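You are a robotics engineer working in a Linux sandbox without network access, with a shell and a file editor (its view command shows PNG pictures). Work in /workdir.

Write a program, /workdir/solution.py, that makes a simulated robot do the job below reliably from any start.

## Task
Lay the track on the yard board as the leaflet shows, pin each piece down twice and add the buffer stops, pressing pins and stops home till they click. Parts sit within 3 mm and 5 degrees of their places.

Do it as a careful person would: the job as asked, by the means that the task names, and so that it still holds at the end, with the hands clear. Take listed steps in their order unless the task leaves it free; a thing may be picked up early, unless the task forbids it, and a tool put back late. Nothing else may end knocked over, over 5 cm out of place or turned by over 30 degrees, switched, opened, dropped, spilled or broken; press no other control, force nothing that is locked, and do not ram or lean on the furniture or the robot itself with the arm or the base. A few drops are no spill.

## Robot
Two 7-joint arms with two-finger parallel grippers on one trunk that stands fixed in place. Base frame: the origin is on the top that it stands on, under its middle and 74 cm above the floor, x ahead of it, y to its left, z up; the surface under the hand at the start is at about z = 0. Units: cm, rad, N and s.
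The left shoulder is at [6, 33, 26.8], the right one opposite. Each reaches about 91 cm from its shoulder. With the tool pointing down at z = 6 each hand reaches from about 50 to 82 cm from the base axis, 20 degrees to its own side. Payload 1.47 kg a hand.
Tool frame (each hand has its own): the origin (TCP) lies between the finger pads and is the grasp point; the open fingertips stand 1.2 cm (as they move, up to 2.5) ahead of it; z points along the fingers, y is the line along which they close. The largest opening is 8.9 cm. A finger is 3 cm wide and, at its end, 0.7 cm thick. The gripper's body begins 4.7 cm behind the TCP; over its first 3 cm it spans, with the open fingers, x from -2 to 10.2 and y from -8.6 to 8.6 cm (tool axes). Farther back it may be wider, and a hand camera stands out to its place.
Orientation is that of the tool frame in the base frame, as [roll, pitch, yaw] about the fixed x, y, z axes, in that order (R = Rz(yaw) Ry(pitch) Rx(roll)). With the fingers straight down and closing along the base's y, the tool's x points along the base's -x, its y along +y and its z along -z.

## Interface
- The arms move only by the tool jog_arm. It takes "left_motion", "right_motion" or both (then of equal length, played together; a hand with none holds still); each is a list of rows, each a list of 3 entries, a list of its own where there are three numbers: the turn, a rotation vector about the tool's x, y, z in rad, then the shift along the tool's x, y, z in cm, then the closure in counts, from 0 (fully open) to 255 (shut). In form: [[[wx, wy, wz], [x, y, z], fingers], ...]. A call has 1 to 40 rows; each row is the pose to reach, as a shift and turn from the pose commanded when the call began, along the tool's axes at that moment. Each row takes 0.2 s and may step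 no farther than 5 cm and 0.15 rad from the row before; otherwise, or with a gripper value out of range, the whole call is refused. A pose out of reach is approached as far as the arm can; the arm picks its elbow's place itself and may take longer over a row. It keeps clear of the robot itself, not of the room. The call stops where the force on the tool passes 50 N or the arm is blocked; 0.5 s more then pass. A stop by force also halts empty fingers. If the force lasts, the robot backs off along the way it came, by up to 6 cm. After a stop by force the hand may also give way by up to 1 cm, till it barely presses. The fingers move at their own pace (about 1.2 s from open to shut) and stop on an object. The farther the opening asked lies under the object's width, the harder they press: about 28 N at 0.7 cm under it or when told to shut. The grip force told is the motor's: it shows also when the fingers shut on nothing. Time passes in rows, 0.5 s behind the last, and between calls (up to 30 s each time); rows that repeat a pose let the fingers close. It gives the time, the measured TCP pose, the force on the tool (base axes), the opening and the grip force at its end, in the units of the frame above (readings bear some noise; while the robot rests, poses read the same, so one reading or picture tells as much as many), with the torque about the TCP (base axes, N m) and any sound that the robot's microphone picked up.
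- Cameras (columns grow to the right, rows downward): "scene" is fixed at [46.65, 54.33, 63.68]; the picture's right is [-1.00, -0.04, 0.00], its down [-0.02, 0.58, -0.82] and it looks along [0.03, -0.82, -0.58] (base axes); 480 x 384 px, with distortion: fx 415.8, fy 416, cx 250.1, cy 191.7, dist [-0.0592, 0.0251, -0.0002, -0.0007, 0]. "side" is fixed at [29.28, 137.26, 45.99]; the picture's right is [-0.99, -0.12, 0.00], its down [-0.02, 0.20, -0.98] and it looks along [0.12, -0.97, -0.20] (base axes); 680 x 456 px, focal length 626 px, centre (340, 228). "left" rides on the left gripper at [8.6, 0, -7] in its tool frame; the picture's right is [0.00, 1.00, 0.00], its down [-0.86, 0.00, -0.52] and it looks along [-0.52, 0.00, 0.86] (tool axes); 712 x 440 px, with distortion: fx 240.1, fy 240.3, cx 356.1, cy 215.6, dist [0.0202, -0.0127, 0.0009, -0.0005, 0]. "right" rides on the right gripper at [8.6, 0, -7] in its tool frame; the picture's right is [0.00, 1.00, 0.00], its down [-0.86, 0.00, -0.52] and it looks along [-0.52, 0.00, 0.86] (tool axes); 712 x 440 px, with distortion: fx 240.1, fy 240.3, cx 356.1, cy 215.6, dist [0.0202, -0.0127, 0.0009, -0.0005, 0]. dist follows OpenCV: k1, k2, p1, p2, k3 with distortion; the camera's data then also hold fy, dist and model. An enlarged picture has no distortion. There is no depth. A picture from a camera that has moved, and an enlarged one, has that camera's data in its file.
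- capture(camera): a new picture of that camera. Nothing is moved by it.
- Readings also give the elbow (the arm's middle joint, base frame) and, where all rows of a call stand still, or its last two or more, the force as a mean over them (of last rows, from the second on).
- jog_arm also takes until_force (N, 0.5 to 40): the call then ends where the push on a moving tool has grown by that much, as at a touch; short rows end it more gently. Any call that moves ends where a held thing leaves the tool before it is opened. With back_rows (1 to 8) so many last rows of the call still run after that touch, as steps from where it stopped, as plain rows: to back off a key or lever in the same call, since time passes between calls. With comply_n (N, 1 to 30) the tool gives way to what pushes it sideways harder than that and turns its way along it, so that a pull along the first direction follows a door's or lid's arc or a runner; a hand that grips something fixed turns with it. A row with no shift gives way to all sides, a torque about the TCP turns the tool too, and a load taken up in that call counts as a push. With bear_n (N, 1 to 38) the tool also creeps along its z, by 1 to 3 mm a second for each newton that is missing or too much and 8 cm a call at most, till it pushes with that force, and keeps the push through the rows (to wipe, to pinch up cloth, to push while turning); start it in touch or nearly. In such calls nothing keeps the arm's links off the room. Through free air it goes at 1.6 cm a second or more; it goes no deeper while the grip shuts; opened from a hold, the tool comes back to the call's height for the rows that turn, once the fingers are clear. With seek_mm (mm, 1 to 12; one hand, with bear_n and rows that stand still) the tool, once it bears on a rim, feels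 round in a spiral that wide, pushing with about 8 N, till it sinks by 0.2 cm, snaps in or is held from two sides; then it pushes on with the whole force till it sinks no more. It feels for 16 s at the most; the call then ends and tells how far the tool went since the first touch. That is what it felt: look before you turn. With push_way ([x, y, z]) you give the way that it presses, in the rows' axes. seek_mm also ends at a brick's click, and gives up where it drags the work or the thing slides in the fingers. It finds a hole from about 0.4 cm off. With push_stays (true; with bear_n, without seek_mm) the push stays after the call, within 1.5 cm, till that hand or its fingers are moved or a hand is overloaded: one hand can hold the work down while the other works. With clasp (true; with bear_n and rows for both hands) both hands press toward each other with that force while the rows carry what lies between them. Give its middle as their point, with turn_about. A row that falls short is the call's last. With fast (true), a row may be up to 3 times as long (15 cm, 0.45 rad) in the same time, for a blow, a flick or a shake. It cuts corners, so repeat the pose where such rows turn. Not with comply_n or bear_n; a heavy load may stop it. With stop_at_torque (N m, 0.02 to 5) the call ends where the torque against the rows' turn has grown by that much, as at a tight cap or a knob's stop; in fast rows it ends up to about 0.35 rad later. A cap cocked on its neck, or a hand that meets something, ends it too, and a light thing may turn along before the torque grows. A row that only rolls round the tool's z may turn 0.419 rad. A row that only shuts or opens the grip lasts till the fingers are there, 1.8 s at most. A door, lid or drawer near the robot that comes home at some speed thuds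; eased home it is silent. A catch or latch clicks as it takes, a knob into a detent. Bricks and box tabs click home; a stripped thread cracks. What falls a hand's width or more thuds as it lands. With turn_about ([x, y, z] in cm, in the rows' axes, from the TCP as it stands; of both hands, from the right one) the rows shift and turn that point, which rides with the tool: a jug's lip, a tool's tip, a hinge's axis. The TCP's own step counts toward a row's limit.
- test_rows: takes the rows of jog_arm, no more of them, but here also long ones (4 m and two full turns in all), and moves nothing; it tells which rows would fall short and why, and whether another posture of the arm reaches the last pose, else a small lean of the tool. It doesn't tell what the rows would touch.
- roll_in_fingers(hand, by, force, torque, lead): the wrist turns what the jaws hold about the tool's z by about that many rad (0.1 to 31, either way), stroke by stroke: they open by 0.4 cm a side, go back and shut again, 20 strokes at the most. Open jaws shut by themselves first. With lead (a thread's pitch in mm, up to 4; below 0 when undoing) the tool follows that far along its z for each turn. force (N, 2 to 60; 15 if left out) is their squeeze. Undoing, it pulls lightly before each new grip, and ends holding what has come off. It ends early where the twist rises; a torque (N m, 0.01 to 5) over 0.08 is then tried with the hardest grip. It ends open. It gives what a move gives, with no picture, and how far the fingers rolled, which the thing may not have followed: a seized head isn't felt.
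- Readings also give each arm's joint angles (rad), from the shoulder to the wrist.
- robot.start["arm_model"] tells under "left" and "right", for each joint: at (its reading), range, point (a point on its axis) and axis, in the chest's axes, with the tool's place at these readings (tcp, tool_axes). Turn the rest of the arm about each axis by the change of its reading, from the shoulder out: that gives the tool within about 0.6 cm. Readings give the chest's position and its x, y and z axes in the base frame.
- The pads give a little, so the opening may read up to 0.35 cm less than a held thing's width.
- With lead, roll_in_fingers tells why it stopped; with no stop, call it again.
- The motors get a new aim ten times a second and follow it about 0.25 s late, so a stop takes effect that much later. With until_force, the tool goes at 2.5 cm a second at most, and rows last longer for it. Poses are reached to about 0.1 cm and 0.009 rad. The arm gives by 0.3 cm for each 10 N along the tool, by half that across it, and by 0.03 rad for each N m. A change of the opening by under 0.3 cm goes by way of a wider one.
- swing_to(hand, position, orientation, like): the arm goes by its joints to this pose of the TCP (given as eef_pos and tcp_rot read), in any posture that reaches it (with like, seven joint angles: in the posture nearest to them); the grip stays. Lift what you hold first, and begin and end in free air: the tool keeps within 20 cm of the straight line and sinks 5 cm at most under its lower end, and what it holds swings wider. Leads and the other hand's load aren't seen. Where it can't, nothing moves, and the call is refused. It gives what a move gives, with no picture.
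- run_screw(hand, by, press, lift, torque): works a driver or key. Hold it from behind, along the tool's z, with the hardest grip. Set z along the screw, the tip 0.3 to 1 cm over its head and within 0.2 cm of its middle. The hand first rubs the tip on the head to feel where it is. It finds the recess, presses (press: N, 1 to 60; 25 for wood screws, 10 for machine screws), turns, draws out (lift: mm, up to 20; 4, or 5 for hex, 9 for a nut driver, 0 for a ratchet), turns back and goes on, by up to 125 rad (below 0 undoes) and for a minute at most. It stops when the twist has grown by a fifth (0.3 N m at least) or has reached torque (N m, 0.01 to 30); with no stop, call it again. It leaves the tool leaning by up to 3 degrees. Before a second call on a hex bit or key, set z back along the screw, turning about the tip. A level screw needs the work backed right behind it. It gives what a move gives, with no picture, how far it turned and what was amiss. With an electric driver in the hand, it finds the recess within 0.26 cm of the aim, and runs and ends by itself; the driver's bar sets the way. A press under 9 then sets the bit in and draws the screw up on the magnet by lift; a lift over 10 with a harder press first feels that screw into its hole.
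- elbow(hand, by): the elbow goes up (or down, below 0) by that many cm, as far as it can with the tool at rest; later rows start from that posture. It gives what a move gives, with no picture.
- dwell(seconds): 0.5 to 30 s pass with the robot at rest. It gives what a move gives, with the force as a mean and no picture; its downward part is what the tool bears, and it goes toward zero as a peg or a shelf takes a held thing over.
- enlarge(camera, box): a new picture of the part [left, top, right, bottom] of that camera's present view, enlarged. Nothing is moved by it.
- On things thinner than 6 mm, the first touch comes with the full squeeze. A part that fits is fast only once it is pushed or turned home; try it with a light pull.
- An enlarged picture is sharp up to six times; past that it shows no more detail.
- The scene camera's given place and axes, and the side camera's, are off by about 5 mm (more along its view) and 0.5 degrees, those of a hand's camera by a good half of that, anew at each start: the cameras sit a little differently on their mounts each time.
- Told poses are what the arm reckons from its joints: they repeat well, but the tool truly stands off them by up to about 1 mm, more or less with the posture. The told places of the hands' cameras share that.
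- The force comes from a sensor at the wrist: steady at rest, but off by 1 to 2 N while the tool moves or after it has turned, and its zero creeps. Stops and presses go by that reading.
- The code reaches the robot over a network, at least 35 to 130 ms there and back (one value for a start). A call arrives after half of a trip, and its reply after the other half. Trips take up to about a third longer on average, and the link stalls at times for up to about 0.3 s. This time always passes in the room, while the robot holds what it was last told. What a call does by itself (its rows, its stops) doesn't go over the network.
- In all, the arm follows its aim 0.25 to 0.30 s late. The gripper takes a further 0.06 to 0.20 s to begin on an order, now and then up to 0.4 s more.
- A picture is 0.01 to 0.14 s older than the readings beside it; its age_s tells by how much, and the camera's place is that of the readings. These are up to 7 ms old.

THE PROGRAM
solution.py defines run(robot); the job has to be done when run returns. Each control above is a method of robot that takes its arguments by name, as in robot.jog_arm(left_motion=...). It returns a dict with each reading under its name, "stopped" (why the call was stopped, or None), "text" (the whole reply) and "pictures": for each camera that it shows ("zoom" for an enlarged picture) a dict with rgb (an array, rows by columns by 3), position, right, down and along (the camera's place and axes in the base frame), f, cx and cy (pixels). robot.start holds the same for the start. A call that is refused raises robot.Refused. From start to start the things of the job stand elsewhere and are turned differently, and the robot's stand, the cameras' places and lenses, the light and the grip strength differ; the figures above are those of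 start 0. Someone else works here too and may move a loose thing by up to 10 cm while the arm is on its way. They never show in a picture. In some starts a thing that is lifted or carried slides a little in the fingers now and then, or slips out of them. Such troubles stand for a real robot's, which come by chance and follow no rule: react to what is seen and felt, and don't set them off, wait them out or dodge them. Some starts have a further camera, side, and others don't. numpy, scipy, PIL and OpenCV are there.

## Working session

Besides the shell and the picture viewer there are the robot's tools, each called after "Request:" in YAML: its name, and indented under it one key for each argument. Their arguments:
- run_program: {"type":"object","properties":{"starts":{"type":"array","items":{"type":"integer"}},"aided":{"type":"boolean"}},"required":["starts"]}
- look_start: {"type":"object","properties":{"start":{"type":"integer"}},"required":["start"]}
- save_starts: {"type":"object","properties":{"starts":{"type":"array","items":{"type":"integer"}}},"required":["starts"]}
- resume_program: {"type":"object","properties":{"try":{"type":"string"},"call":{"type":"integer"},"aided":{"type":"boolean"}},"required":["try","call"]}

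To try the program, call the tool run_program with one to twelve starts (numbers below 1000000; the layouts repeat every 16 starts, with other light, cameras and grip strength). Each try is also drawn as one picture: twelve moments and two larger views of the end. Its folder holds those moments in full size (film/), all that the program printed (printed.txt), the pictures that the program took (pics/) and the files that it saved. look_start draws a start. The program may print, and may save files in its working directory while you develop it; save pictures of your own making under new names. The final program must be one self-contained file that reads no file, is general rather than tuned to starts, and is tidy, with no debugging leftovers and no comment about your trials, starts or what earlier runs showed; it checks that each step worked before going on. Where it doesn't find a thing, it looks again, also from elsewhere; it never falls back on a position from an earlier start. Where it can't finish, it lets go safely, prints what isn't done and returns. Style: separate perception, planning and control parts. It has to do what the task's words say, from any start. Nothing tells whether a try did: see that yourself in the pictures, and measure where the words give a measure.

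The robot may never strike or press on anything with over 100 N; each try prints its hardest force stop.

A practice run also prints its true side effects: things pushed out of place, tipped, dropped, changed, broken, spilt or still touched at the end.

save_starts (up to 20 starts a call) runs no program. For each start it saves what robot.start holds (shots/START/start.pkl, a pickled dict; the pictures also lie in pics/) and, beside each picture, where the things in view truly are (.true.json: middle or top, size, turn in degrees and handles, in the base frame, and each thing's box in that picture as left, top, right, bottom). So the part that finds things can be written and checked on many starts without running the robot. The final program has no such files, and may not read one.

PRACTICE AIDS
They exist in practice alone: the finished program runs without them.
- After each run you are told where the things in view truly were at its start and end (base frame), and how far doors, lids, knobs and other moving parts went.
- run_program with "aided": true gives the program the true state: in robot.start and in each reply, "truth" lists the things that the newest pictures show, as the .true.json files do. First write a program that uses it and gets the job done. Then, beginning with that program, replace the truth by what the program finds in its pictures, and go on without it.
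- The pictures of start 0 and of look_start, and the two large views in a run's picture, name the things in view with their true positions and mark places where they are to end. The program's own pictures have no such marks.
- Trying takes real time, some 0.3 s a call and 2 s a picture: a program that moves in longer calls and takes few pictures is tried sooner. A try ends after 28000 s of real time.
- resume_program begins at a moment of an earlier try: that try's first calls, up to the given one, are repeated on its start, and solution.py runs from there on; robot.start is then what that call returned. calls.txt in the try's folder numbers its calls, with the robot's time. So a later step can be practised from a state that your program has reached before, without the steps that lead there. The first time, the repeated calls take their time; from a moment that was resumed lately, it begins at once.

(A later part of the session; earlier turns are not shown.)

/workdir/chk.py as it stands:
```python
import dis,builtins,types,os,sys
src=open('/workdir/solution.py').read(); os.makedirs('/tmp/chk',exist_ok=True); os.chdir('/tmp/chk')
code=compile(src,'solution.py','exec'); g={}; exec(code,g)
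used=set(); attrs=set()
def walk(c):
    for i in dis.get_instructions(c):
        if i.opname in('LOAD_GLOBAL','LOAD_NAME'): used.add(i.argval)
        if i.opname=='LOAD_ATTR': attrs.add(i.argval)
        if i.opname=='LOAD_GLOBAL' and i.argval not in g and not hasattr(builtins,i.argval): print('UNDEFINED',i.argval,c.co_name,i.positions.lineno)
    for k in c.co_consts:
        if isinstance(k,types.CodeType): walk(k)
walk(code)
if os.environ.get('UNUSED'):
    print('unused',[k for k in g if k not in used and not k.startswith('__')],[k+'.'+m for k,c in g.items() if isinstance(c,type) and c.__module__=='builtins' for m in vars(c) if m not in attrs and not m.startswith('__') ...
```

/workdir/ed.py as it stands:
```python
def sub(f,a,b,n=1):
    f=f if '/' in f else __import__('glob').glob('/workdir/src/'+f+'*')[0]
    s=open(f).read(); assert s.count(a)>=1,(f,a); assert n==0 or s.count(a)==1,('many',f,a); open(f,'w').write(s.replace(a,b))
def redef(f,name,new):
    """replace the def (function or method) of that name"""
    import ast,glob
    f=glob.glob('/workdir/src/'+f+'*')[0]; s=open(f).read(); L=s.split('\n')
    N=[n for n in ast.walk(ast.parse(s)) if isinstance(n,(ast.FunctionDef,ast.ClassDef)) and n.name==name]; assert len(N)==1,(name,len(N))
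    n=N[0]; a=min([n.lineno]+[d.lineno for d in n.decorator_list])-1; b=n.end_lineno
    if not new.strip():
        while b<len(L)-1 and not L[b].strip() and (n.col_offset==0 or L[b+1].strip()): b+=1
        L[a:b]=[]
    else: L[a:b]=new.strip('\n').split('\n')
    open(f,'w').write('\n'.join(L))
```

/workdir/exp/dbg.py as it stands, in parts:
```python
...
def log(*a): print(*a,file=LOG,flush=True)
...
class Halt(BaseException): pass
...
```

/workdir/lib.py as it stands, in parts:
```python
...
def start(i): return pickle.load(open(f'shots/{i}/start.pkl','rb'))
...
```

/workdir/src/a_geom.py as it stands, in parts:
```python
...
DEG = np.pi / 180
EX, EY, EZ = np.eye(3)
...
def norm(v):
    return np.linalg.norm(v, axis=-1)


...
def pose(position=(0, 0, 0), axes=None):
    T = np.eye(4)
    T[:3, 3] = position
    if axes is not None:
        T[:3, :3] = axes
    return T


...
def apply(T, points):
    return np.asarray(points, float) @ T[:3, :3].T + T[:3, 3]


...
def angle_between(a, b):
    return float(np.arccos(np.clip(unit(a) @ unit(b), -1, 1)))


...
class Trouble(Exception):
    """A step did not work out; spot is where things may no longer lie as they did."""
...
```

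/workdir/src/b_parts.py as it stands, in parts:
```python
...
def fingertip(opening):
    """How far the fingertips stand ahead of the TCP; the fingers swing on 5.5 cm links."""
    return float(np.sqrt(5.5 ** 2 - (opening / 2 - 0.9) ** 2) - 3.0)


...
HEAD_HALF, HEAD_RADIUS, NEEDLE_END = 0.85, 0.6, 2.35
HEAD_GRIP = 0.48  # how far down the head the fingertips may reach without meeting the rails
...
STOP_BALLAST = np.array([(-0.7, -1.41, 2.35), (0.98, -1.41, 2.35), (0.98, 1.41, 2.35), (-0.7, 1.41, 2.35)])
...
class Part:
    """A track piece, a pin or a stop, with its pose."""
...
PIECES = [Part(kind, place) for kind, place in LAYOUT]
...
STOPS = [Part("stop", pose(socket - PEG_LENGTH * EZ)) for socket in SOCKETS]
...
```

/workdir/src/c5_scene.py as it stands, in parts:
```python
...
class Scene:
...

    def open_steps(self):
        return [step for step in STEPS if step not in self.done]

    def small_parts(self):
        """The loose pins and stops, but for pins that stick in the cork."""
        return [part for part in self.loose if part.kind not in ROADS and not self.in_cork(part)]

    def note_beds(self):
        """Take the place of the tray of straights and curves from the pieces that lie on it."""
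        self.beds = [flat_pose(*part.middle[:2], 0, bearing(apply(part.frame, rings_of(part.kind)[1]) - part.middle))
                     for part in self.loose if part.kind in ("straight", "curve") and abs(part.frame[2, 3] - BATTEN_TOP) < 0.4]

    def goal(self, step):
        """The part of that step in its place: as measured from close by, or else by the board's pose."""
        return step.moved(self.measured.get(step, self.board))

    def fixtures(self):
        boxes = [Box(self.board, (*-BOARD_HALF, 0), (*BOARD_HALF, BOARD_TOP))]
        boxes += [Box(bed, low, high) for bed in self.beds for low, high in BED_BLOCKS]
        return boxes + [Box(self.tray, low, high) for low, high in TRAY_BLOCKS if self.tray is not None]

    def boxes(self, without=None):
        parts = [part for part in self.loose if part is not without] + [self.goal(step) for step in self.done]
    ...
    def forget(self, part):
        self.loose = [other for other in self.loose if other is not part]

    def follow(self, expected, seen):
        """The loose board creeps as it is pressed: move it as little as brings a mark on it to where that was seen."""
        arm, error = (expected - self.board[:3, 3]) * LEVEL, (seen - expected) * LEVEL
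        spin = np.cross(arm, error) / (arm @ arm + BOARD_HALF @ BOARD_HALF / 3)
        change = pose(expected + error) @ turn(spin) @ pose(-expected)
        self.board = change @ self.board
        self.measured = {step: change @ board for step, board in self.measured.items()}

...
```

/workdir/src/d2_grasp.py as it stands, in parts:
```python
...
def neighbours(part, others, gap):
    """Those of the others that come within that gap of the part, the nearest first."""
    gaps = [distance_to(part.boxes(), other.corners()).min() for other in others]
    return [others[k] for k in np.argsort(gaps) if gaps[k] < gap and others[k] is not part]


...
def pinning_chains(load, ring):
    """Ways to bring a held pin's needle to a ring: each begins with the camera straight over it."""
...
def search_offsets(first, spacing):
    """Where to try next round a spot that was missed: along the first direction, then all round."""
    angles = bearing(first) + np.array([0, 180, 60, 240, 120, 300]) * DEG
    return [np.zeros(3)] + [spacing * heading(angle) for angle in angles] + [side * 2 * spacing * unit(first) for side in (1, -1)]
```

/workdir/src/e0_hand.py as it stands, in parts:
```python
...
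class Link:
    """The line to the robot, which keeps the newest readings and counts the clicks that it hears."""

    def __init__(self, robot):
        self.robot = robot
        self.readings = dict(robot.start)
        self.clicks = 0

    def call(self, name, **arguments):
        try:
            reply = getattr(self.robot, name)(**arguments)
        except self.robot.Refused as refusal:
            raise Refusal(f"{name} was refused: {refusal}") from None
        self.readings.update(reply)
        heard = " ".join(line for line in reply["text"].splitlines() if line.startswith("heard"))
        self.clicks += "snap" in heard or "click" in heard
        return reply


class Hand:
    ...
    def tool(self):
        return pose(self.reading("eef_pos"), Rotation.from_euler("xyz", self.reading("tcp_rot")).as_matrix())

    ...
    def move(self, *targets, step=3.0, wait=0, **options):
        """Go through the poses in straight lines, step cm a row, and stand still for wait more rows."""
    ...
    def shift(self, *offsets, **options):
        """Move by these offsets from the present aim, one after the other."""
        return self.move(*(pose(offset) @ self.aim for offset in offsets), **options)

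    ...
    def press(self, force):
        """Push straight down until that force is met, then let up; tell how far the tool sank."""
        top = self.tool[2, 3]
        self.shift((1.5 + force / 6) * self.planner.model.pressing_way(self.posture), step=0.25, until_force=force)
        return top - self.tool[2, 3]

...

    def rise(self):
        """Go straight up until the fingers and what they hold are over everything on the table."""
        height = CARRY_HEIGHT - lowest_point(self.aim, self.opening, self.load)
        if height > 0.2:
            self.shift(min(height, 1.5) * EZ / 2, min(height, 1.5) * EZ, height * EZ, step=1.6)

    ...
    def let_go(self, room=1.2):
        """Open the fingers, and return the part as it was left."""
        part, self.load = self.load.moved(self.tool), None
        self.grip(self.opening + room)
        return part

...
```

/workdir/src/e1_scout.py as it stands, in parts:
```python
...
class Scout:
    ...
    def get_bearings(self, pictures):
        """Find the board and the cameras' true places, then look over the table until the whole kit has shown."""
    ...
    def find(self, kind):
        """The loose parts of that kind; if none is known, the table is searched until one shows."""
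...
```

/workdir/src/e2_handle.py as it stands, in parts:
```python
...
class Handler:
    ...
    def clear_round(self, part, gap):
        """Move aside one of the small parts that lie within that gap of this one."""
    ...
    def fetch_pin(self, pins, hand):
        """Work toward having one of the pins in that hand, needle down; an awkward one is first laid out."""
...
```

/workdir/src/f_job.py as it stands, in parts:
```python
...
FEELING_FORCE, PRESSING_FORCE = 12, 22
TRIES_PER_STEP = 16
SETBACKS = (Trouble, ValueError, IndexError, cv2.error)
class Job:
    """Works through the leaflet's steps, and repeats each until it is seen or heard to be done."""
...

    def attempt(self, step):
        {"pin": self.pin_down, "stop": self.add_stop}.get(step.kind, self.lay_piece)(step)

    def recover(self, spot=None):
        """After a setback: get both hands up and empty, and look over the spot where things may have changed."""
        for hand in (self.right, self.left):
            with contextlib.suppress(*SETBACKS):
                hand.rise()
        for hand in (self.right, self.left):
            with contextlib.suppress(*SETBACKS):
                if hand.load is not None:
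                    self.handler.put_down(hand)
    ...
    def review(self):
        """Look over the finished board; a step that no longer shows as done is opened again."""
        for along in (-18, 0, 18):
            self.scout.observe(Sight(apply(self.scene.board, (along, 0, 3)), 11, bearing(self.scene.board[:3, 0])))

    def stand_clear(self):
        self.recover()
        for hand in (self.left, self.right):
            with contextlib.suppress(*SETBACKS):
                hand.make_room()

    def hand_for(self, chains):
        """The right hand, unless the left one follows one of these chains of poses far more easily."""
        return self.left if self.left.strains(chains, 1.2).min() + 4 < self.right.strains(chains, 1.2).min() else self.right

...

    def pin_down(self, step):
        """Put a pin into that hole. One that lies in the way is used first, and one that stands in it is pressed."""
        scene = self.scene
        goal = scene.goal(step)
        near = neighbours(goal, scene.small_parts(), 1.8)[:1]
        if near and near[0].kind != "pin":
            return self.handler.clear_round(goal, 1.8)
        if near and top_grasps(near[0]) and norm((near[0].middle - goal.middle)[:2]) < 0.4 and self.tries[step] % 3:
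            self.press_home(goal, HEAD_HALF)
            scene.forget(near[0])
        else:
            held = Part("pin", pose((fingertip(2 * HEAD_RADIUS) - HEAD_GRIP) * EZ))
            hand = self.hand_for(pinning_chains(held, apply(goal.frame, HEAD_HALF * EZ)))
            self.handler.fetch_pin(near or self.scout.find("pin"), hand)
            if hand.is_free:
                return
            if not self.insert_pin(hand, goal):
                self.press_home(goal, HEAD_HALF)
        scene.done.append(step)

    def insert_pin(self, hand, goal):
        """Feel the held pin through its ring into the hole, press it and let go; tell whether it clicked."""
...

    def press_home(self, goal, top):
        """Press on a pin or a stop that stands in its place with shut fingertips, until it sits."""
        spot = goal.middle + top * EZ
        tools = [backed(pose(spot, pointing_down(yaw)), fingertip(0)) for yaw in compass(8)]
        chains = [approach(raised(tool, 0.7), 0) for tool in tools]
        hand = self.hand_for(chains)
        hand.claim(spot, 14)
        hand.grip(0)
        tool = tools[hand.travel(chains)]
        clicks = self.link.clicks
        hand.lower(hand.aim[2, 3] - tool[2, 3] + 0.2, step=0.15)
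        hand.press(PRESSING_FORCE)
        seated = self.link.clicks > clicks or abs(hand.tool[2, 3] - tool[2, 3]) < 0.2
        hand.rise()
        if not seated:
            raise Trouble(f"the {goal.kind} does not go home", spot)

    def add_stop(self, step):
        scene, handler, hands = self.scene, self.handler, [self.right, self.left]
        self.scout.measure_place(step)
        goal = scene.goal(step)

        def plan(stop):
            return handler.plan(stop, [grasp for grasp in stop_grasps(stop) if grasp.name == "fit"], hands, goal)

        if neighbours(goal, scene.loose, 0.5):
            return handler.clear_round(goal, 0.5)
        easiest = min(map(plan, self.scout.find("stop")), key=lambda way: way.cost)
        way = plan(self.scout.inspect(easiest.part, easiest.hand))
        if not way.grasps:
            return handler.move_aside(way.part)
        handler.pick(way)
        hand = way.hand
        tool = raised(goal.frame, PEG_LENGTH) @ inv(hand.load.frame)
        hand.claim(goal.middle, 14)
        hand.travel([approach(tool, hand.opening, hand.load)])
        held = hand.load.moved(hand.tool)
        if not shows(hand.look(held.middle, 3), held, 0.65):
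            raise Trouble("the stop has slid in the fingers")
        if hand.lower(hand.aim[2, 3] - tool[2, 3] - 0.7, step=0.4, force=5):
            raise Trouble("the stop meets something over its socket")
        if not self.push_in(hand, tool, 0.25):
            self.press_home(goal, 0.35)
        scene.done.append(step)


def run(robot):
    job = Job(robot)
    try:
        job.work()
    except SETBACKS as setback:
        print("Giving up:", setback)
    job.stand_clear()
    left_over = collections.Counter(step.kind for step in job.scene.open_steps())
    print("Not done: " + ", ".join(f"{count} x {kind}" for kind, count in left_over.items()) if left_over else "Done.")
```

```bash
cd /workdir; for d in runs/036_*; do echo $d $(grep -o "heard: [a-z, ]*" $d/log.txt | sort | uniq -c | tr '\n' ' ') ph=$(grep -c '> press_home' $d/log.txt) ref=$(grep -c REFUSED $d/log.txt); grep '^!!' $d/log.txt | cut -c1-120; done; for s in 70 72; do grep -B7 -A3 "heard: pop" runs/034_start$s/log.txt | sed 's/stopped in row.*tool got//' | cut -c1-150; echo; done; W=400 ./lg 034_67 652 664 | sed 's/stopped in row.*tool got//'
```

```text
runs/036_start80 12 heard: snap ph=1 ref=4
!! 216 set_piece the right hand lost the curve
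!! 234 pick the right hand missed the curve
!! 249 pick the right hand missed the curve
!! 321 pick the pin has been moved
runs/036_start81 12 heard: snap ph=0 ref=29
!! 72 pick the pin has been moved
!! 602 pick the left hand lost the pin
!! 662 observe the right arm finds no clear way
!! 669 observe the right arm finds no clear way
!! 677 inspect the stop is not where it was
!! 694 inspect the stop is not where it was
runs/036_start82 12 heard: snap ph=0 ref=0
!! 278 pick the left hand lost the pin
!! 643 pick the fingers do not get down round the stop
!! 679 pick the stop has been moved
runs/036_start83 1 heard: pop 12 heard: snap ph=0 ref=0
runs/036_start84 12 heard: snap ph=0 ref=1
!! 281 pick the pin has been moved
runs/036_start85 1 heard: pop 12 heard: snap ph=0 ref=0
runs/036_start86 12 heard: snap ph=0 ref=0
runs/036_start87 12 heard: snap ph=0 ref=0
runs/036_start88 12 heard: snap ph=0 ref=0
!! 491 find_held_pin the pin does not sit well in the fingers
runs/036_start89 12 heard: snap ph=0 ref=0
!! 593 pick the left hand missed the pin
runs/036_start90 12 heard: snap ph=1 ref=0
!! 615 insert_pin the right hand lost the pin
runs/036_start91 12 heard: snap ph=0 ref=0
!! 142 insert_pin the pin has slid in the fingers
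!! 156 inspect the pin is not where it was
!! 461 find_held_pin the pin does not sit well in the fingers
!! 840 attempt the stop has slid in the fingers
# 601 jog l t875 [26.06  4.33  5.9 ] F [-0.1  0.1 -0.5] w 3.2   
# 602 jog l t877 [26.19  4.26  5.53] F [0.1 0.1 0.7] w 3.2 uf  
# 603 jog l t878 [26.23  4.23  5.53] F [-0.6  0.9  1.6] w 3.2 uf  
# 604 jog l t879 [26.23  4.24  5.89] F [-0.6  0.3 -0.7] w 3.2   
# 605 jog l t880 [25.76  4.32  5.83] F [-0.4 -0.1 -0.3] w 3.2   
# 606 jog l t882 [25.95  4.2   5.18] F [ 1.1 -0.9 -0.7] w 3.2 uf  
# 607 jog l t884 [26.01  4.21  4.99] F [ 1.4 -3.  -2.1] w 3.2 uf  ['heard: snap']
# 608 jog l t885 [26.11  4.16  5.06] F [-0.1 -0.2 -0.1] w 4.39   ['heard: pop']
# 609 jog l t886 [26.03  4.18  8.54] F [ 0.  -0.1 -0.5] w 4.39   
STEP 16 call 609
> attempt  stop(31.92,-7.00,3.50|-135,0)

# 705 swi l t1105 [26.81 -3.07  9.7 ] F [ 0.1 -0.2  0. ] w 3.2   
# 706 pic l
# 707 jog l t1107 [26.79 -3.03  6.26] F [ 0.  -0.1  0. ] w 3.2 uf  
> push_in  left  0.25
# 708 jog l t1108 [26.74 -3.03  5.87] F [ 0.   0.  -0.2] w 3.2   
# 709 jog l t1110 [27.   -3.09  5.38] F [ 0.4 -1.8 -0.6] w 3.2 uf  
# 710 jog l t1111 [26.99 -3.08  4.97] F [ 2.2 -5.2 -3.4] w 3.2 uf  ['heard: snap']
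# 711 jog l t1113 [27.15 -3.17  5.1 ] F [ 0.1  0.1 -0.2] w 4.4   ['heard: pop']
# 712 jog l t1114 [27.12 -3.08  8.7 ] F [ 0.   0.  -0.1] w 4.4   
> review 
> observe  [-17.9   0.1   3. ] r11

# 652 jog r t1046 [26.99 -2.67  6.42] F [-0.7  0.   1.2] w 3.2 uf  
# 653 jog r t1047 [26.84 -2.67  6.74] F [ 0.1 -0.2 -0.2] w 3.2   
# 654 jog r t1048 [27.1  -2.46  6.71] F [-0.1  0.2 -0.1] w 3.2   
# 655 jog r t1049 [27.1  -2.3   6.41] F [ 0.  -0.1  0.3] w 3.2 uf  
# 656 jog r t1051 [27.11 -2.27  6.41] F [ 0.  -1.   1.6] w 3.2 uf  
# 657 jog r t1052 [27.11 -2.29  6.82] F [ 0.3 -0.2 -0.1] w 3.2   
# 658 jog r t1053 [27.18 -2.85  6.67] F [ 0.2 -0.2 -0.2] w 3.2   
# 659 jog r t1054 [27.18 -2.65  6.21] F [ 0.7  0.7 -0.3] w 3.2 uf  
# 660 jog r t1056 [27.18 -2.5   5.93] F [-1.9  0.7  1.4] w 3.2 uf  
# 661 jog r t1058 [27.2  -2.29  5.79] F [-0.8  1.1  0.9] w 3.2 uf  
# 662 jog r t1060 [27.13 -2.38  5.79] F [0.2 0.1 0.1] w 4.45   ['heard: snap']
# 663 jog r t1061 [27.09 -2.35  8.91] F [0.1 0.1 0.1] w 4.45   
> review 
> observe  [-17.8   0.    3. ] r11
# 664 swi r t1064 [-11.19  -6.59  18.92] F [ 0.3 -2.4  3.4] w 4.45   
```

```bash
cd /workdir && grep -h -o "heard: [a-z, ]*" runs/*/log.txt | sort | uniq -c; grep -l "heard:.*pop" runs/*/log.txt; for s in 83 85; do grep -B6 -A2 "heard: pop" runs/036_start$s/log.txt | sed 's/stopped in row \([0-9]*\).*tool got/S\1/' | cut -c1-150; echo; done; for s in 86 87 88; do grep -B3 -A2 "w 3\.[12].*heard: snap" runs/036_start$s/log.txt | sed 's/stopped in row \([0-9]*\).*tool got/S\1/' | cut -c1-150; done
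```

```text
      7 heard: pop
    509 heard: snap
      3 heard: thud
runs/027_start51/log.txt
runs/027_start56/log.txt
runs/034_start70/log.txt
runs/034_start72/log.txt
runs/036_start83/log.txt
runs/036_start85/log.txt
# 644 jog r t970 [26.05 -2.81  6.24] F [-0.4  0.   0.8] w 3.2 uf S3 
# 645 jog r t972 [26.05 -2.76  6.24] F [ 0.1 -0.4  1.1] w 3.2 uf S5 
# 646 jog r t972 [26.07 -2.8   6.54] F [ 0.3 -0.1 -0.2] w 3.2   
# 647 jog r t973 [26.58 -2.92  6.33] F [ 0.  -0.1 -0.1] w 3.2   
# 648 jog r t975 [26.54 -2.83  6.04] F [ 0.7  1.1 -0.5] w 3.2 uf S4 
# 649 jog r t976 [26.49 -2.67  5.68] F [ 1.6  0.9 -2.2] w 3.2 uf S6 ['heard: snap']
# 650 jog r t978 [26.55 -2.54  5.78] F [ 0.1 -0.2 -0.2] w 4.39   ['heard: pop']
# 651 jog r t979 [26.6  -2.59  8.63] F [0.1 0.4 0.2] w 4.39   
> review 

# 717 pic l
# 718 jog l t1135 [26.78  3.77  6.23] F [-0.1  0.1  0.3] w 3.18 uf  
> push_in  left  0.25
# 719 jog l t1136 [26.75  3.75  5.81] F [-0.1  0.2  0.1] w 3.18   
# 720 jog l t1138 [26.96  3.73  5.37] F [-0.9  0.5 -0.5] w 3.18 uf S5 
# 721 jog l t1139 [27.02  3.76  4.97] F [ 0.1 -2.2 -2.1] w 3.18 uf S5 ['heard: snap']
# 722 jog l t1140 [27.07  3.66  5.06] F [ 0.1 -0.1 -0.3] w 4.41   ['heard: pop']
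# 723 jog l t1142 [27.02  3.67  8.62] F [ 0.1 -0.1  0.1] w 4.41   
STEP 16 call 723

> push_in  left  0.25
# 601 jog l t955 [26.12  4.11  5.92] F [0.1 0.  0. ] w 3.19   
# 602 jog l t956 [26.23  3.94  5.4 ] F [ 1.6 -1.1 -0.1] w 3.19 uf S5 
# 603 jog l t958 [26.26  3.93  4.99] F [ 2.5 -4.5 -3.2] w 3.19 uf S6 ['heard: snap']
# 604 jog l t960 [26.28  3.92  4.98] F [-0.1 -0.1  0.2] w 4.41   
# 605 jog l t962 [26.37  3.87  8.74] F [-0.2 -0.3 -0.1] w 4.41   
--
# 626 jog l t1004 [26.28 -2.61  6.63] F [ 0.  -0.2 -0.3] w 3.19 uf  
> push_in  left  0.25
# 627 jog l t1005 [26.24 -2.61  6.24] F [ 0.1 -0.1 -0.2] w 3.19   
# 628 jog l t1007 [26.52 -2.72  5.34] F [ 2.3 -3.4 -2.9] w 3.19 uf S6 ['heard: snap']
# 629 jog l t1009 [26.53 -2.72  5.34] F [ 2.1 -2.  -0.6] w 3.19 uf S6 
# 630 jog l t1010 [26.7  -2.69  5.37] F [-0.2  0.2 -0.1] w 4.41   
# 654 jog l t1030 [26.15  3.61  6.21] F [-0.3 -0.2 -0.1] w 3.2 uf  
> push_in  left  0.25
# 655 jog l t1031 [26.18  3.53  5.83] F [ 0.2 -0.2 -0.2] w 3.2   
# 656 jog l t1032 [26.35  3.48  4.93] F [ 0.3 -2.6 -2.5] w 3.2 uf S6 ['heard: snap']
# 657 jog l t1034 [26.36  3.48  4.92] F [-0.7  1.4  1. ] w 3.2 uf S7 
# 658 jog l t1036 [26.47  3.44  4.93] F [ 0.  -0.2 -0.3] w 4.39   
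--
# 679 jog l t1073 [25.59 -3.13  7.13] F [-0.1  0.  -0.1] w 3.2 uf  
> push_in  left  0.25
# 680 jog l t1074 [25.59 -3.16  6.7 ] F [ 0.   0.  -0.3] w 3.2   
# 681 jog l t1075 [25.77 -3.2   5.85] F [ 1.2 -2.8 -2.5] w 3.2 uf S7 ['heard: snap']
# 682 jog l t1077 [25.78 -3.21  5.84] F [ 0.1 -0.5  0.6] w 3.2 uf S6 
# 683 jog l t1078 [25.89 -3.23  5.83] F [-0.2 -0.1 -0.2] w 4.39   
> push_in  left  0.25
# 654 jog l t992 [26.82  3.69  5.84] F [-0.2  0.   0. ] w 3.2   
# 655 jog l t994 [27.01  3.69  5.12] F [ 0.3 -2.7 -0.6] w 3.2 uf S6 
# 656 jog l t996 [27.    3.63  4.96] F [ 0.4 -3.4 -1.9] w 3.2 uf S6 ['heard: snap']
# 657 jog l t997 [27.14  3.46  5.07] F [-0.2 -0.5  0. ] w 4.4   
# 658 jog l t998 [27.19  3.51  8.67] F [ 0.  -0.2  0.1] w 4.4   
--
> push_in  left  0.25
# 699 jog l t1074 [26.24 -3.01  5.95] F [-0.1 -0.1 -0.1] w 3.2   
# 700 jog l t1075 [26.51 -3.06  5.25] F [ 0.5 -1.1 -0.7] w 3.2 uf S5 
# 701 jog l t1077 [26.51 -3.06  5.  ] F [ 0.2 -3.1 -0.8] w 3.2 uf S5 ['heard: snap']
# 702 jog l t1078 [26.6  -3.16  5.08] F [ 0.  -0.2  0. ] w 4.4   
# 703 jog l t1079 [26.62 -3.14  8.63] F [ 0.  -0.1  0.1] w 4.4   
```

```bash
cd /workdir && for s in 51 56; do grep -B2 -A1 "heard: pop" runs/027_start$s/log.txt | sed 's/stopped in row \([0-9]*\).*tool got/S\1/' | cut -c1-150; echo; done; cat build.sh exp/_o.py; cat > exp/e14.py <<'E'
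MAXCALL=260
def _push(self, hand, tool, spacing):
    clicks = self.link.clicks
    for offset in search_offsets(tool[:3, 0], spacing):
        hand.move(pose(offset + 0.3 * EZ) @ tool)
        slack=hand.force
        hand.press(3)
        if hand.press(FEELING_FORCE) > 0.17 or self.link.clicks > clicks:
            if self.link.clicks == clicks:
                hand.press(PRESSING_FORCE)
            log('EASE')
            hand.shift(0.035*(hand.force-slack)-0.12*EZ,wait=2)
            log('PULL')
            for k in range(14):
                r=hand.shift(0.06*EZ,wait=2)
                if 'pop' in r['text']: break
            hand.let_go(); hand.rise()
            return False
        hand.shift(0.4 * EZ)
    raise Trouble('no hole')
Job.push_in=_push
def _work(self):
    self.scout.get_bearings(self.link.robot.start["pictures"])
    for s in STOPS:
        for k in range(3):
            if s not in self.scene.done:
                try: self.attempt(s)
                except Trouble: self.recover()
    raise Halt()
Job.work=_work
E
sh build.sh exp/e14.py
```

```text
# 766 jog r t1174 [27.15 -2.76  6.03] F [0.8 1.1 0.5] w 3.2 uf S4 
# 767 jog r t1176 [27.12 -2.56  5.49] F [ 1.3  1.2 -2.3] w 3.2 uf S7 ['heard: snap']
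# 768 jog r t1177 [27.11 -2.42  5.59] F [-0.1 -0.2 -0.1] w 4.4   ['heard: pop']
# 769 jog r t1178 [27.13 -2.5   8.69] F [-0.2 -0.1  0. ] w 4.4   
--
# 792 jog l t1223 [21.29  4.27  5.97] F [0.1 0.1 0. ] w 2.6 uf  
# 793 jog l t1224 [21.28  4.27  6.  ] F [ 0.1 -0.1  0.2] w 1.16   
# 794 jog l t1226 [21.26  4.17  9.06] F [-0.5  0.   0. ] w 1.16   ['heard: pop']
> put_down  left

# 711 jog l t1123 [26.49  3.81  4.79] F [-0.4  0.   0.1] w 4.6 uf  
# 712 jog l t1125 [26.49  3.81  4.8 ] F [0.2 0.3 0.2] w 3.2   
# 713 jog l t1126 [26.55  3.81  9.78] F [-0.2 -0.1 -0.2] w 3.2   ['heard: pop']
> put_down  left

cat src/*.py exp/dbg.py "$@" > solution.py; python3 - < chk.py; date
MAXCALL=1200
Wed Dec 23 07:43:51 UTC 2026
```

Request:
run_program:
  starts: [83]
  aided: true

```text
start 83: the program ran to its end; ended at 236 s after 136 calls; force stops 0; side effects: none; picture: runs/037_start83/film.png
truly, at the start (base frame, cm): yard board middle [43.9, -31.1, 1.6], turned 135.0 degrees; ballasted track point middle [48.2, -10.3, 1.8], turned 135.0 degrees; ballasted straight track middle [82.6, -37.2, 1.8], turned 139.0 degrees; ballasted straight track middle [67.9, -24.6, 1.8], turned 139.0 degrees; ballasted curved track middle [63.3, -29.9, 1.8], turned 139.0 degrees; ballasted straight track middle [78.0, -42.5, 1.8], turned 139.0 degrees; push pin middle [19.6, 1.0, 0.6], turned -175.0 degrees; push pin middle [31.6, 7.5, 1.2], turned 44.0 degrees; push pin middle [25.5, 0.2, 0.6], turned 91.0 degrees; push pin middle [42.0, 10.2, 0.6], turned 150.0 degrees; push pin middle [16.8, 9.7, 0.6], turned 156.0 degrees; push pin middle [60.0, -6.6, 0.6], turned 113.0 degrees; push pin middle [30.8, 12.0, 1.2], turned 118.0 degrees; push pin middle [16.2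, -8.5, 0.6], turned -136.0 degrees; push pin middle [19.6, 12.2, 0.6], turned 3.0 degrees; push pin middle [37.7, 2.8, 1.2], turned -172.0 degrees
truly, at the end (base frame, cm): yard board middle [43.6, -31.1, 1.6], turned 135.0 degrees; ballasted track point middle [48.2, -10.3, 1.8], turned 135.0 degrees; ballasted straight track middle [82.6, -37.2, 1.8], turned 139.0 degrees; ballasted straight track middle [67.9, -24.6, 1.8], turned 139.0 degrees; ballasted curved track middle [63.3, -29.9, 1.8], turned 139.0 degrees; ballasted straight track middle [78.0, -42.5, 1.8], turned 139.0 degrees; push pin middle [19.6, 1.0, 0.6], turned -175.0 degrees; push pin middle [31.6, 7.5, 1.2], turned 44.0 degrees; push pin middle [25.5, 0.2, 0.6], turned 91.0 degrees; push pin middle [42.0, 10.2, 0.6], turned 150.0 degrees; push pin middle [16.8, 9.7, 0.6], turned 156.0 degrees; push pin middle [60.0, -6.6, 0.6], turned 113.0 degrees; push pin middle [30.8, 12.0, 1.2], turned 118.0 degrees; push pin middle [16.2, -8.5, 0.6], turned -136.0 degrees; push pin middle [19.6, 12.2, 0.6], turned 3.0 degrees; push pin middle [37.7, 2.8, 1.2], turned -172.0 degrees
halted
136 calls 1 troubles
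```

```bash
cd /workdir && grep -B3 -A24 EASE runs/037_start83/log.txt | sed 's/stopped in row \([0-9]*\).*tool got/S\1/' | grep -v 'pic\|PAIR\|swi' | cut -c1-110; grep '^!!' runs/037_start83/log.txt
```

```text
# 78 jog l t141 [26.22  3.28  5.87] F [0. 0. 0.] w 3.2   
# 79 jog l t143 [26.32  3.19  5.25] F [ 0.5 -0.9 -0.6] w 3.2 uf S5 
# 80 jog l t145 [26.42  3.12  4.92] F [ 1.9 -2.6 -2.2] w 3.2 uf S8 ['heard: snap']
EASE
# 81 jog l t146 [26.43  3.1   4.92] F [0.1 1.5 2.6] w 3.2   
PULL
# 82 jog l t147 [26.43  3.1   4.92] F [0.6 0.3 0.2] w 3.2   
# 83 jog l t148 [26.43  3.1   4.92] F [0.4 0.8 0.2] w 3.2   
# 84 jog l t149 [26.42  3.11  4.92] F [ 0.6 -0.3 -2.4] w 3.2   
# 85 jog l t150 [26.42  3.11  4.92] F [ 0.6  0.1 -3. ] w 3.2   
# 86 jog l t152 [26.46  3.09  5.1 ] F [ 1.  -1.2 -0.4] w 3.2   ['heard: pop']
# 87 jog l t154 [26.47  3.1   5.09] F [ 0.  -0.2  0. ] w 4.39   
# 88 jog l t156 [26.44  3.12  8.73] F [ 0.3  0.1 -0.3] w 4.39   
> press_home  stop(26.23,3.27,3.50|-0,0) 0.35
# 90 jog r t160 [-18.31   4.2   20.  ] F [4.3 0.  0. ] w 0.0   
# 92 jog r t166 [26.22  3.28  6.77] F [0.2 0.  0.8] w 0.0 uf S15 ['heard: snap']
# 93 jog r t168 [26.28  3.32  6.8 ] F [-0.5 -0.5  1.4] w 0.0 uf S7 
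# 94 jog r t169 [26.25  3.28  8.56] F [ 0.   0.1 -0.2] w 0.0   
STEP 16 call 94
> attempt  stop(32.14,-7.14,3.50|-135,0)
> measure_place  stop(32.14,-7.14,3.50|-135,0)
# 97 jog r t173 [ 30.41 -11.06  13.11] F [-0.9 -0.1  0.2] w 0.0   
--
# 123 jog r t216 [27.27 -3.53  6.34] F [ 0.1  0.  -0.2] w 3.2   
# 124 jog r t218 [27.25 -3.41  5.92] F [0.8 1.3 0.4] w 3.2 uf S4 
# 125 jog r t220 [27.23 -3.03  5.42] F [0.9 0.8 0.6] w 3.2 uf S8 ['heard: snap']
EASE
# 126 jog r t221 [27.24 -3.01  5.42] F [-0.3  0.1  0.2] w 3.2   
PULL
# 127 jog r t222 [27.23 -3.02  5.42] F [-0.6 -0.7 -0.2] w 3.2   
# 128 jog r t223 [27.23 -3.02  5.42] F [ 0.  -0.3 -3.2] w 3.2   
# 129 jog r t224 [27.22 -3.08  5.61] F [ 0.1 -0.2 -0.2] w 3.2   ['heard: pop']
# 130 jog r t226 [27.22 -3.06  5.6 ] F [ 0.4 -0.2  0.4] w 4.39   
# 131 jog r t227 [27.27 -3.05  8.69] F [ 0.4  0.1 -0.2] w 4.39   
> press_home  stop(26.36,-3.53,3.50|-0,0) 0.35
# 132 jog r t229 [27.28 -3.06  8.67] F [ 0.2  0.2 -0.1] w 0.0   
# 134 jog r t233 [26.35 -3.53  6.8 ] F [ 0.  -0.2  0.8] w 0.0 uf S14 ['heard: snap']
# 135 jog r t235 [26.34 -3.41  6.79] F [-0.7 -0.5  1.5] w 0.0 uf S8 
# 136 jog r t236 [26.32 -3.53  8.63] F [0.5 0.  0. ] w 0.0   
!! 52 attempt the stop has slid in the fingers
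```

```bash
cd /workdir && python3 - <<'E'
from ed import *
sub('e0','''    """The line to the robot, which keeps the newest readings and counts the clicks that it hears."""''',
'''    """The line to the robot. It keeps the newest readings, counts clicks and notes where the hands were at a pop."""''')
sub('e0','''        self.clicks = 0
''','''        self.clicks, self.pops = 0, []
''')
sub('e0','''        self.clicks += "snap" in heard or "click" in heard
''','''        self.clicks += "snap" in heard or "click" in heard
        if "pop" in heard:
            self.pops += [np.array(self.readings[f"{side}_eef_pos"]) for side in ("left", "right")]
''')
sub('e0','''    def rise(self):''','''    def ease(self, slack):
        """Give way to the force beyond that reading but for a light push down, so as not to pull at a seated part."""
        self.shift(0.025 * np.clip(self.force - slack, -8, 8) - 0.14 * EZ)

    def rise(self):''')
sub('c5','''    def follow(self, expected, seen):''','''    def loosen(self, hand_place):
        """Count the pins and stops under a hand at that place as standing loose in their holes."""
        for step in [step for step in self.done if step not in PIECES and hand_place[2] < 12]:
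            if norm((self.goal(step).middle - hand_place)[:2]) < 7.5:
                self.done.remove(step)
                self.loose.append(self.goal(step))

    def standing_in(self, goal):
        """The loose pin or stop that stands in that place already, if there is one."""
        axes, within = ([2], 25 * DEG) if goal.kind == "pin" else ([0, 2], 8 * DEG)
        return next((part for part in self.small_parts()
                     if part.kind == goal.kind and norm((part.middle - goal.middle)[:2]) < 0.4
                     and all(angle_between(part.frame[:3, k], goal.frame[:3, k]) < within for k in axes)), None)

    def follow(self, expected, seen):''')
redef('f_','work','''
    def open_steps(self):
        while self.link.pops:
            self.scene.loosen(self.link.pops.pop())
        return self.scene.open_steps()

    def work(self):
        self.scout.get_bearings(self.link.robot.start["pictures"])
        while self.open_steps():
            step = self.open_steps()[0]
            self.tries[step] += 1
            if self.tries[step] > TRIES_PER_STEP:
                raise Trouble(f"the {step.kind} does not go into its place")
            try:
                self.attempt(step)
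                if not self.open_steps():
                    self.review()
            except SETBACKS as setback:
                self.recover(getattr(setback, "spot", None))
                if self.tries[step] % 4 == 0:
                    self.stand_clear()
''')
redef('f_','attempt','''
    def attempt(self, step):
        """Work toward that step. A pin or a stop that stands in its place is pressed, but now and then set anew."""
        standing = self.scene.standing_in(self.scene.goal(step))
        if standing and self.tries[step] % 5:
            self.press_home(self.scene.goal(step))
            self.scene.forget(standing)
            self.scene.done.append(step)
        else:
            {"pin": self.pin_down, "stop": self.add_stop}.get(step.kind, self.lay_piece)(step)
''')
redef('f_','pin_down','''
    def pin_down(self, step):
        """Put a pin into that hole; one that lies in the way is used first."""
        goal = self.scene.goal(step)
        near = neighbours(goal, self.scene.small_parts(), 1.8)[:1]
        if near and near[0].kind != "pin":
            return self.handler.clear_round(goal, 1.8)
        held = Part("pin", pose((fingertip(2 * HEAD_RADIUS) - HEAD_GRIP) * EZ))
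        hand = self.hand_for(pinning_chains(held, apply(goal.frame, HEAD_HALF * EZ)))
        self.handler.fetch_pin(near or self.scout.find("pin"), hand)
        if not hand.is_free:
            if not self.insert_pin(hand, goal):
                self.press_home(goal)
            self.scene.done.append(step)
''')
sub('f_','''            hand.press(3)
''','''            slack = hand.force
            hand.press(3)
''')
sub('f_','''                hand.let_go()
                hand.rise()
                return self.link''','''                hand.ease(slack)
                hand.let_go()
                hand.rise()
                return self.link''')
sub('f_','def press_home(self, goal, top):','def press_home(self, goal):')
sub('f_','spot = goal.middle + top * EZ','spot = apply(goal.frame, (-HEAD_HALF if goal.kind == "pin" else STOP_BALLAST[0, 2]) * EZ)')
sub('f_','self.press_home(goal, 0.35)','self.press_home(goal)')
sub('f_','for step in job.scene.open_steps())','for step in job.open_steps())')
E
W=250 ./lg 036_80 205 262 | sed 's/stopped in row \([0-9]*\).*/S\1/' | grep -v 'pic' | cut -c1-170
```

```text
# 205 swi r t333 [-18.77  -8.26  16.17] F [1.  1.3 2.2] w 4.12   
# 207 jog r t335 [-6.47 -5.9  16.13] F [0.9 1.4 2.5] w 4.12   
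PAIR 206 208 x [65.07, -40.1, 2.15] 10 cpu0.9 curve(-11.33,-13.59,2.15|11,0) doubts tray 
= ring_error curve(-11.33,-13.59,2.15|11,0) curve(-1.12,2.20,2.95|23,0) -> 19.80
# 209 swi r t340 [-11.32 -13.17   8.52] F [0.7 1.5 2.6] w 4.12   
# 210 jog r t343 [-11.27 -13.18   5.15] F [-0.1 -0.1  0.1] w 4.72 uf  
# 212 jog r t344 [-11.29 -13.2    4.15] F [0.1 0.  0.1] w 4.72 uf  
# 213 jog r t346 [-11.29 -13.2    4.16] F [-0.1  0.   0.4] w 3.35   
# 214 jog r t347 [-11.29 -13.2    9.09] F [ 0.2 -0.2 -0.4] w 3.35   
> set_piece  right curve(-1.12,2.20,2.95|23,0)
# 215 swi r t349 [-6.14 -5.29  9.16] F [0.1 0.1 0. ] w 0.0  stopped (right hand): the held thing left the tool; the commanded pose is now the measured one 
# 216 jog r t351 [-6.15 -5.3   9.16] F [0.1 0.  0.1] w 4.8   
!! 216 set_piece the right hand lost the curve
> recover  [-6.13 -5.72  7.15]
> observe  [-6.1 -5.7  1. ] r15
# 217 swi r t354 [-14.14   0.86  21.5 ] F [ 0.2 -0.2 -0.2] w 4.8   
# 219 jog r t356 [ 1.83  0.87 21.48] F [ 0.2 -0.4 -0.1] w 4.8   
PAIR 218 220 x [55.82, -41.98, 1.0] 15 cpu10.9 pin(2.73,-12.80,1.20|138,0) curve(-6.31,-6.91,2.95|14,0) doubts tray 
STEP 5 call 220
> attempt  curve(65.30,3.40,2.95|-113,0)
> measure_place  curve(65.30,3.40,2.95|-113,0)
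# 221 swi r t368 [-9.53  5.76 16.16] F [-0.3 -0.4 -0.5] w 4.8   
# 223 jog r t370 [ 2.11 10.56 16.19] F [ 0.  -0.4 -0.5] w 4.8   
PAIR 222 224 x [46.78, -43.94, 2.1] 10 cpu2.7 doubts tray 
= find_in_both   [-7.06  0.87  2.1 ] -> [-7.    0.9   2.05]
= find_in_both   [4.8  3.25 2.1 ] -> [4.89 3.27 2.09]
> find  
> inspect  curve(-6.31,-6.91,2.95|14,0)
> observe  [-6.3 -6.9  2.9] r10 None curve(-6.31,-6.91,2.95|14,0)
# 225 swi r t375 [-14.05  -2.13  17.03] F [-0.1 -0.5 -0.2] w 4.8   
# 227 jog r t376 [-1.9   1.   16.99] F [ 0.  -0.6 -0.4] w 4.8   
PAIR 226 228 x [56.79, -41.26, 2.95] 10 cpu7.9 pin(2.74,-12.77,1.20|138,0) curve(-6.27,-6.90,3.29|14,0) doubts tray 
= ring_error curve(-6.27,-6.90,3.29|14,0) curve(-1.06,2.08,2.95|23,0) -> 11.09
# 229 swi r t388 [-6.3  -6.49  8.74] F [ 0.  -0.2  0.2] w 4.8   
# 230 jog r t389 [-6.29 -6.47  6.44] F [0.2 0.3 0.4] w 3.33 uf  
# 232 jog r t391 [-6.31 -6.48  5.73] F [ 0.2  0.2 -0.1] w 3.33 uf  
# 233 jog r t392 [-6.32 -6.48  5.73] F [0. 0. 0.] w 0.0   
# 234 jog r t394 [-6.31 -6.48  5.73] F [ 0.1  0.1 -0.1] w 3.27   
> recover  None
# 235 jog r t395 [-6.27 -6.45  8.65] F [-0.1  0.1 -0.2] w 3.27   
STEP 5 call 235
> attempt  curve(65.30,3.40,2.95|-113,0)
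> measure_place  curve(65.30,3.40,2.95|-113,0)
# 236 swi r t398 [ 7.29 -1.62 16.17] F [-0.6 -0.8 -1.5] w 3.27   
# 238 jog r t399 [-4.41 -6.41 16.15] F [-0.3 -0.9 -1.5] w 3.27   
PAIR 237 239 x [46.78, -43.94, 2.1] 10 cpu4.6 doubts tray 
= find_in_both   [-7.06  0.87  2.1 ] -> [-7.09  1.02  2.16]
= find_in_both   [4.8  3.25 2.1 ] -> [4.77 3.39 2.15]
> find  
> inspect  curve(-6.27,-6.90,3.29|14,0)
> observe  [-6.3 -6.9  3.3] r10 None curve(-6.27,-6.90,3.29|14,0)
# 240 swi r t405 [  1.45 -11.69  17.34] F [-1.  -0.9 -1.8] w 3.27   
# 242 jog r t407 [-10.72 -14.76  17.34] F [-0.7 -1.2 -1.8] w 3.27   
PAIR 241 243 x [56.75, -41.24, 3.29] 10 cpu2.9 pin(2.67,-12.66,1.20|138,0) curve(-6.34,-7.41,2.95|14,0) doubts tray 
= ring_error curve(-6.34,-7.41,2.95|14,0) curve(-1.16,2.20,2.95|23,0) -> 11.66
# 244 swi r t413 [-10.43  -7.35   8.73] F [ 0.1  0.1 -0.1] w 3.27   
# 245 jog r t415 [-10.44  -7.35   6.14] F [ 0.1 -0.1  0.1] w 2.6 uf  
# 247 jog r t416 [-10.46  -7.36   5.44] F [0.1 0.1 0.3] w 2.6 uf  
# 248 jog r t418 [-10.51  -7.35   5.57] F [ 0.  -0.2  2.7] w 0.0   
# 249 jog r t419 [-10.43  -7.37   5.42] F [0.2 0.7 0.6] w 2.6   
> recover  None
# 250 jog r t421 [-10.43  -7.32   8.7 ] F [ 0.   0.1 -0.1] w 2.6   
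STEP 5 call 250
> attempt  curve(65.30,3.40,2.95|-113,0)
> measure_place  curve(65.30,3.40,2.95|-113,0)
# 251 swi r t424 [ 7.22 -1.61 16.22] F [-0.7 -0.9 -1.2] w 2.6   
# 253 jog r t425 [-4.36 -6.32 16.19] F [-0.4 -0.4 -1.5] w 2.6   
PAIR 252 254 x [46.78, -43.94, 2.1] 10 cpu2.8 doubts tray 
= find_in_both   [-7.06  0.87  2.1 ] -> [-7.08  1.01  2.14]
= find_in_both   [4.8  3.25 2.1 ] -> [4.79 3.38 2.1 ]
> find  
> inspect  curve(-6.34,-7.41,2.95|14,0)
> observe  [-6.3 -7.4  3. ] r10 None curve(-6.34,-7.41,2.95|14,0)
# 255 swi r t429 [  1.34 -12.3   17.02] F [-0.8 -0.9 -1.7] w 2.6   
# 257 jog r t430 [-10.79 -15.25  17.04] F [-1.  -0.9 -1.3] w 2.6   
PAIR 256 258 x [57.16, -40.93, 2.95] 10 cpu2.3 pin(2.66,-12.64,1.20|138,0) curve(-6.29,-7.82,2.95|10,0) doubts tray 
= ring_error curve(-6.29,-7.82,2.95|10,0) curve(-1.14,2.19,2.95|23,0) -> 12.37
# 259 swi r t435 [ 0.07 -7.93  9.09] F [ 0.2 -0.2 -0.1] w 2.6   
# 260 jog r t437 [-0.05 -7.94  6.55] F [-0.2  0.1  0. ] w 4.0 uf  
# 261 jog r t438 [-0.02 -7.94  6.42] F [-0.1  0.1  0.1] w 4.0   
```

```bash
cd /workdir && for f in $(grep -l "rails" runs/*/log.txt); do echo $f; grep -A7 "'rails'" $f | grep -v 'pic r\|swi' | cut -c1-110 | head -14; done | head -60; W=250 ./lg 036_80 258 266 | cut -c1-150; ./show 036_80 226 258 0.5
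```

```text
runs/036_start80/log.txt
> pick  Way(14.8 curve(-6.27,-6.90,3.29|14,0) right [('rails', 3.3, np.float64(14.0))])
# 230 jog r t389 [-6.29 -6.47  6.44] F [0.2 0.3 0.4] w 3.33 uf  
# 232 jog r t391 [-6.31 -6.48  5.73] F [ 0.2  0.2 -0.1] w 3.33 uf  
# 233 jog r t392 [-6.32 -6.48  5.73] F [0. 0. 0.] w 0.0   
# 234 jog r t394 [-6.31 -6.48  5.73] F [ 0.1  0.1 -0.1] w 3.27   
!! 234 pick the right hand missed the curve
--
> pick  Way(25.8 curve(-6.34,-7.41,2.95|14,0) right [('rails', 2.6, np.float64(16.0))])
# 245 jog r t415 [-10.44  -7.35   6.14] F [ 0.1 -0.1  0.1] w 2.6 uf  
# 247 jog r t416 [-10.46  -7.36   5.44] F [0.1 0.1 0.3] w 2.6 uf  
# 248 jog r t418 [-10.51  -7.35   5.57] F [ 0.  -0.2  2.7] w 0.0   
# 249 jog r t419 [-10.43  -7.37   5.42] F [0.2 0.7 0.6] w 2.6   
!! 249 pick the right hand missed the curve
# 258 pic r
PAIR 256 258 x [57.16, -40.93, 2.95] 10 cpu2.3 pin(2.66,-12.64,1.20|138,0) curve(-6.29,-7.82,2.95|10,0) doubts tray 
= ring_error curve(-6.29,-7.82,2.95|10,0) curve(-1.14,2.19,2.95|23,0) -> 12.37
> pick  Way(22.6 curve(-6.29,-7.82,2.95|10,0) right [('fit', 4.0, np.float64(11.9))])
# 259 swi r t435 [ 0.07 -7.93  9.09] F [ 0.2 -0.2 -0.1] w 2.6   
# 260 jog r t437 [-0.05 -7.94  6.55] F [-0.2  0.1  0. ] w 4.0 uf  
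# 261 jog r t438 [-0.02 -7.94  6.42] F [-0.1  0.1  0.1] w 4.0   
# 262 pic r
# 263 jog r t440 [ 0.03 -7.95  5.35] F [-0.2  0.1  0.2] w 4.0 uf  
# 264 jog r t441 [ 0.03 -7.96  5.37] F [-0.1 -0.2  0.4] w 3.33   
# 265 jog r t443 [ 0.05 -7.88  9.56] F [ 0.1 -0.1 -0.4] w 3.33   
> set_piece  right curve(-1.14,2.19,2.95|23,0)
# 266 swi r t445 [5.07 3.39 9.49] F [-0.2  0.2 -0.1] w 3.33   
```

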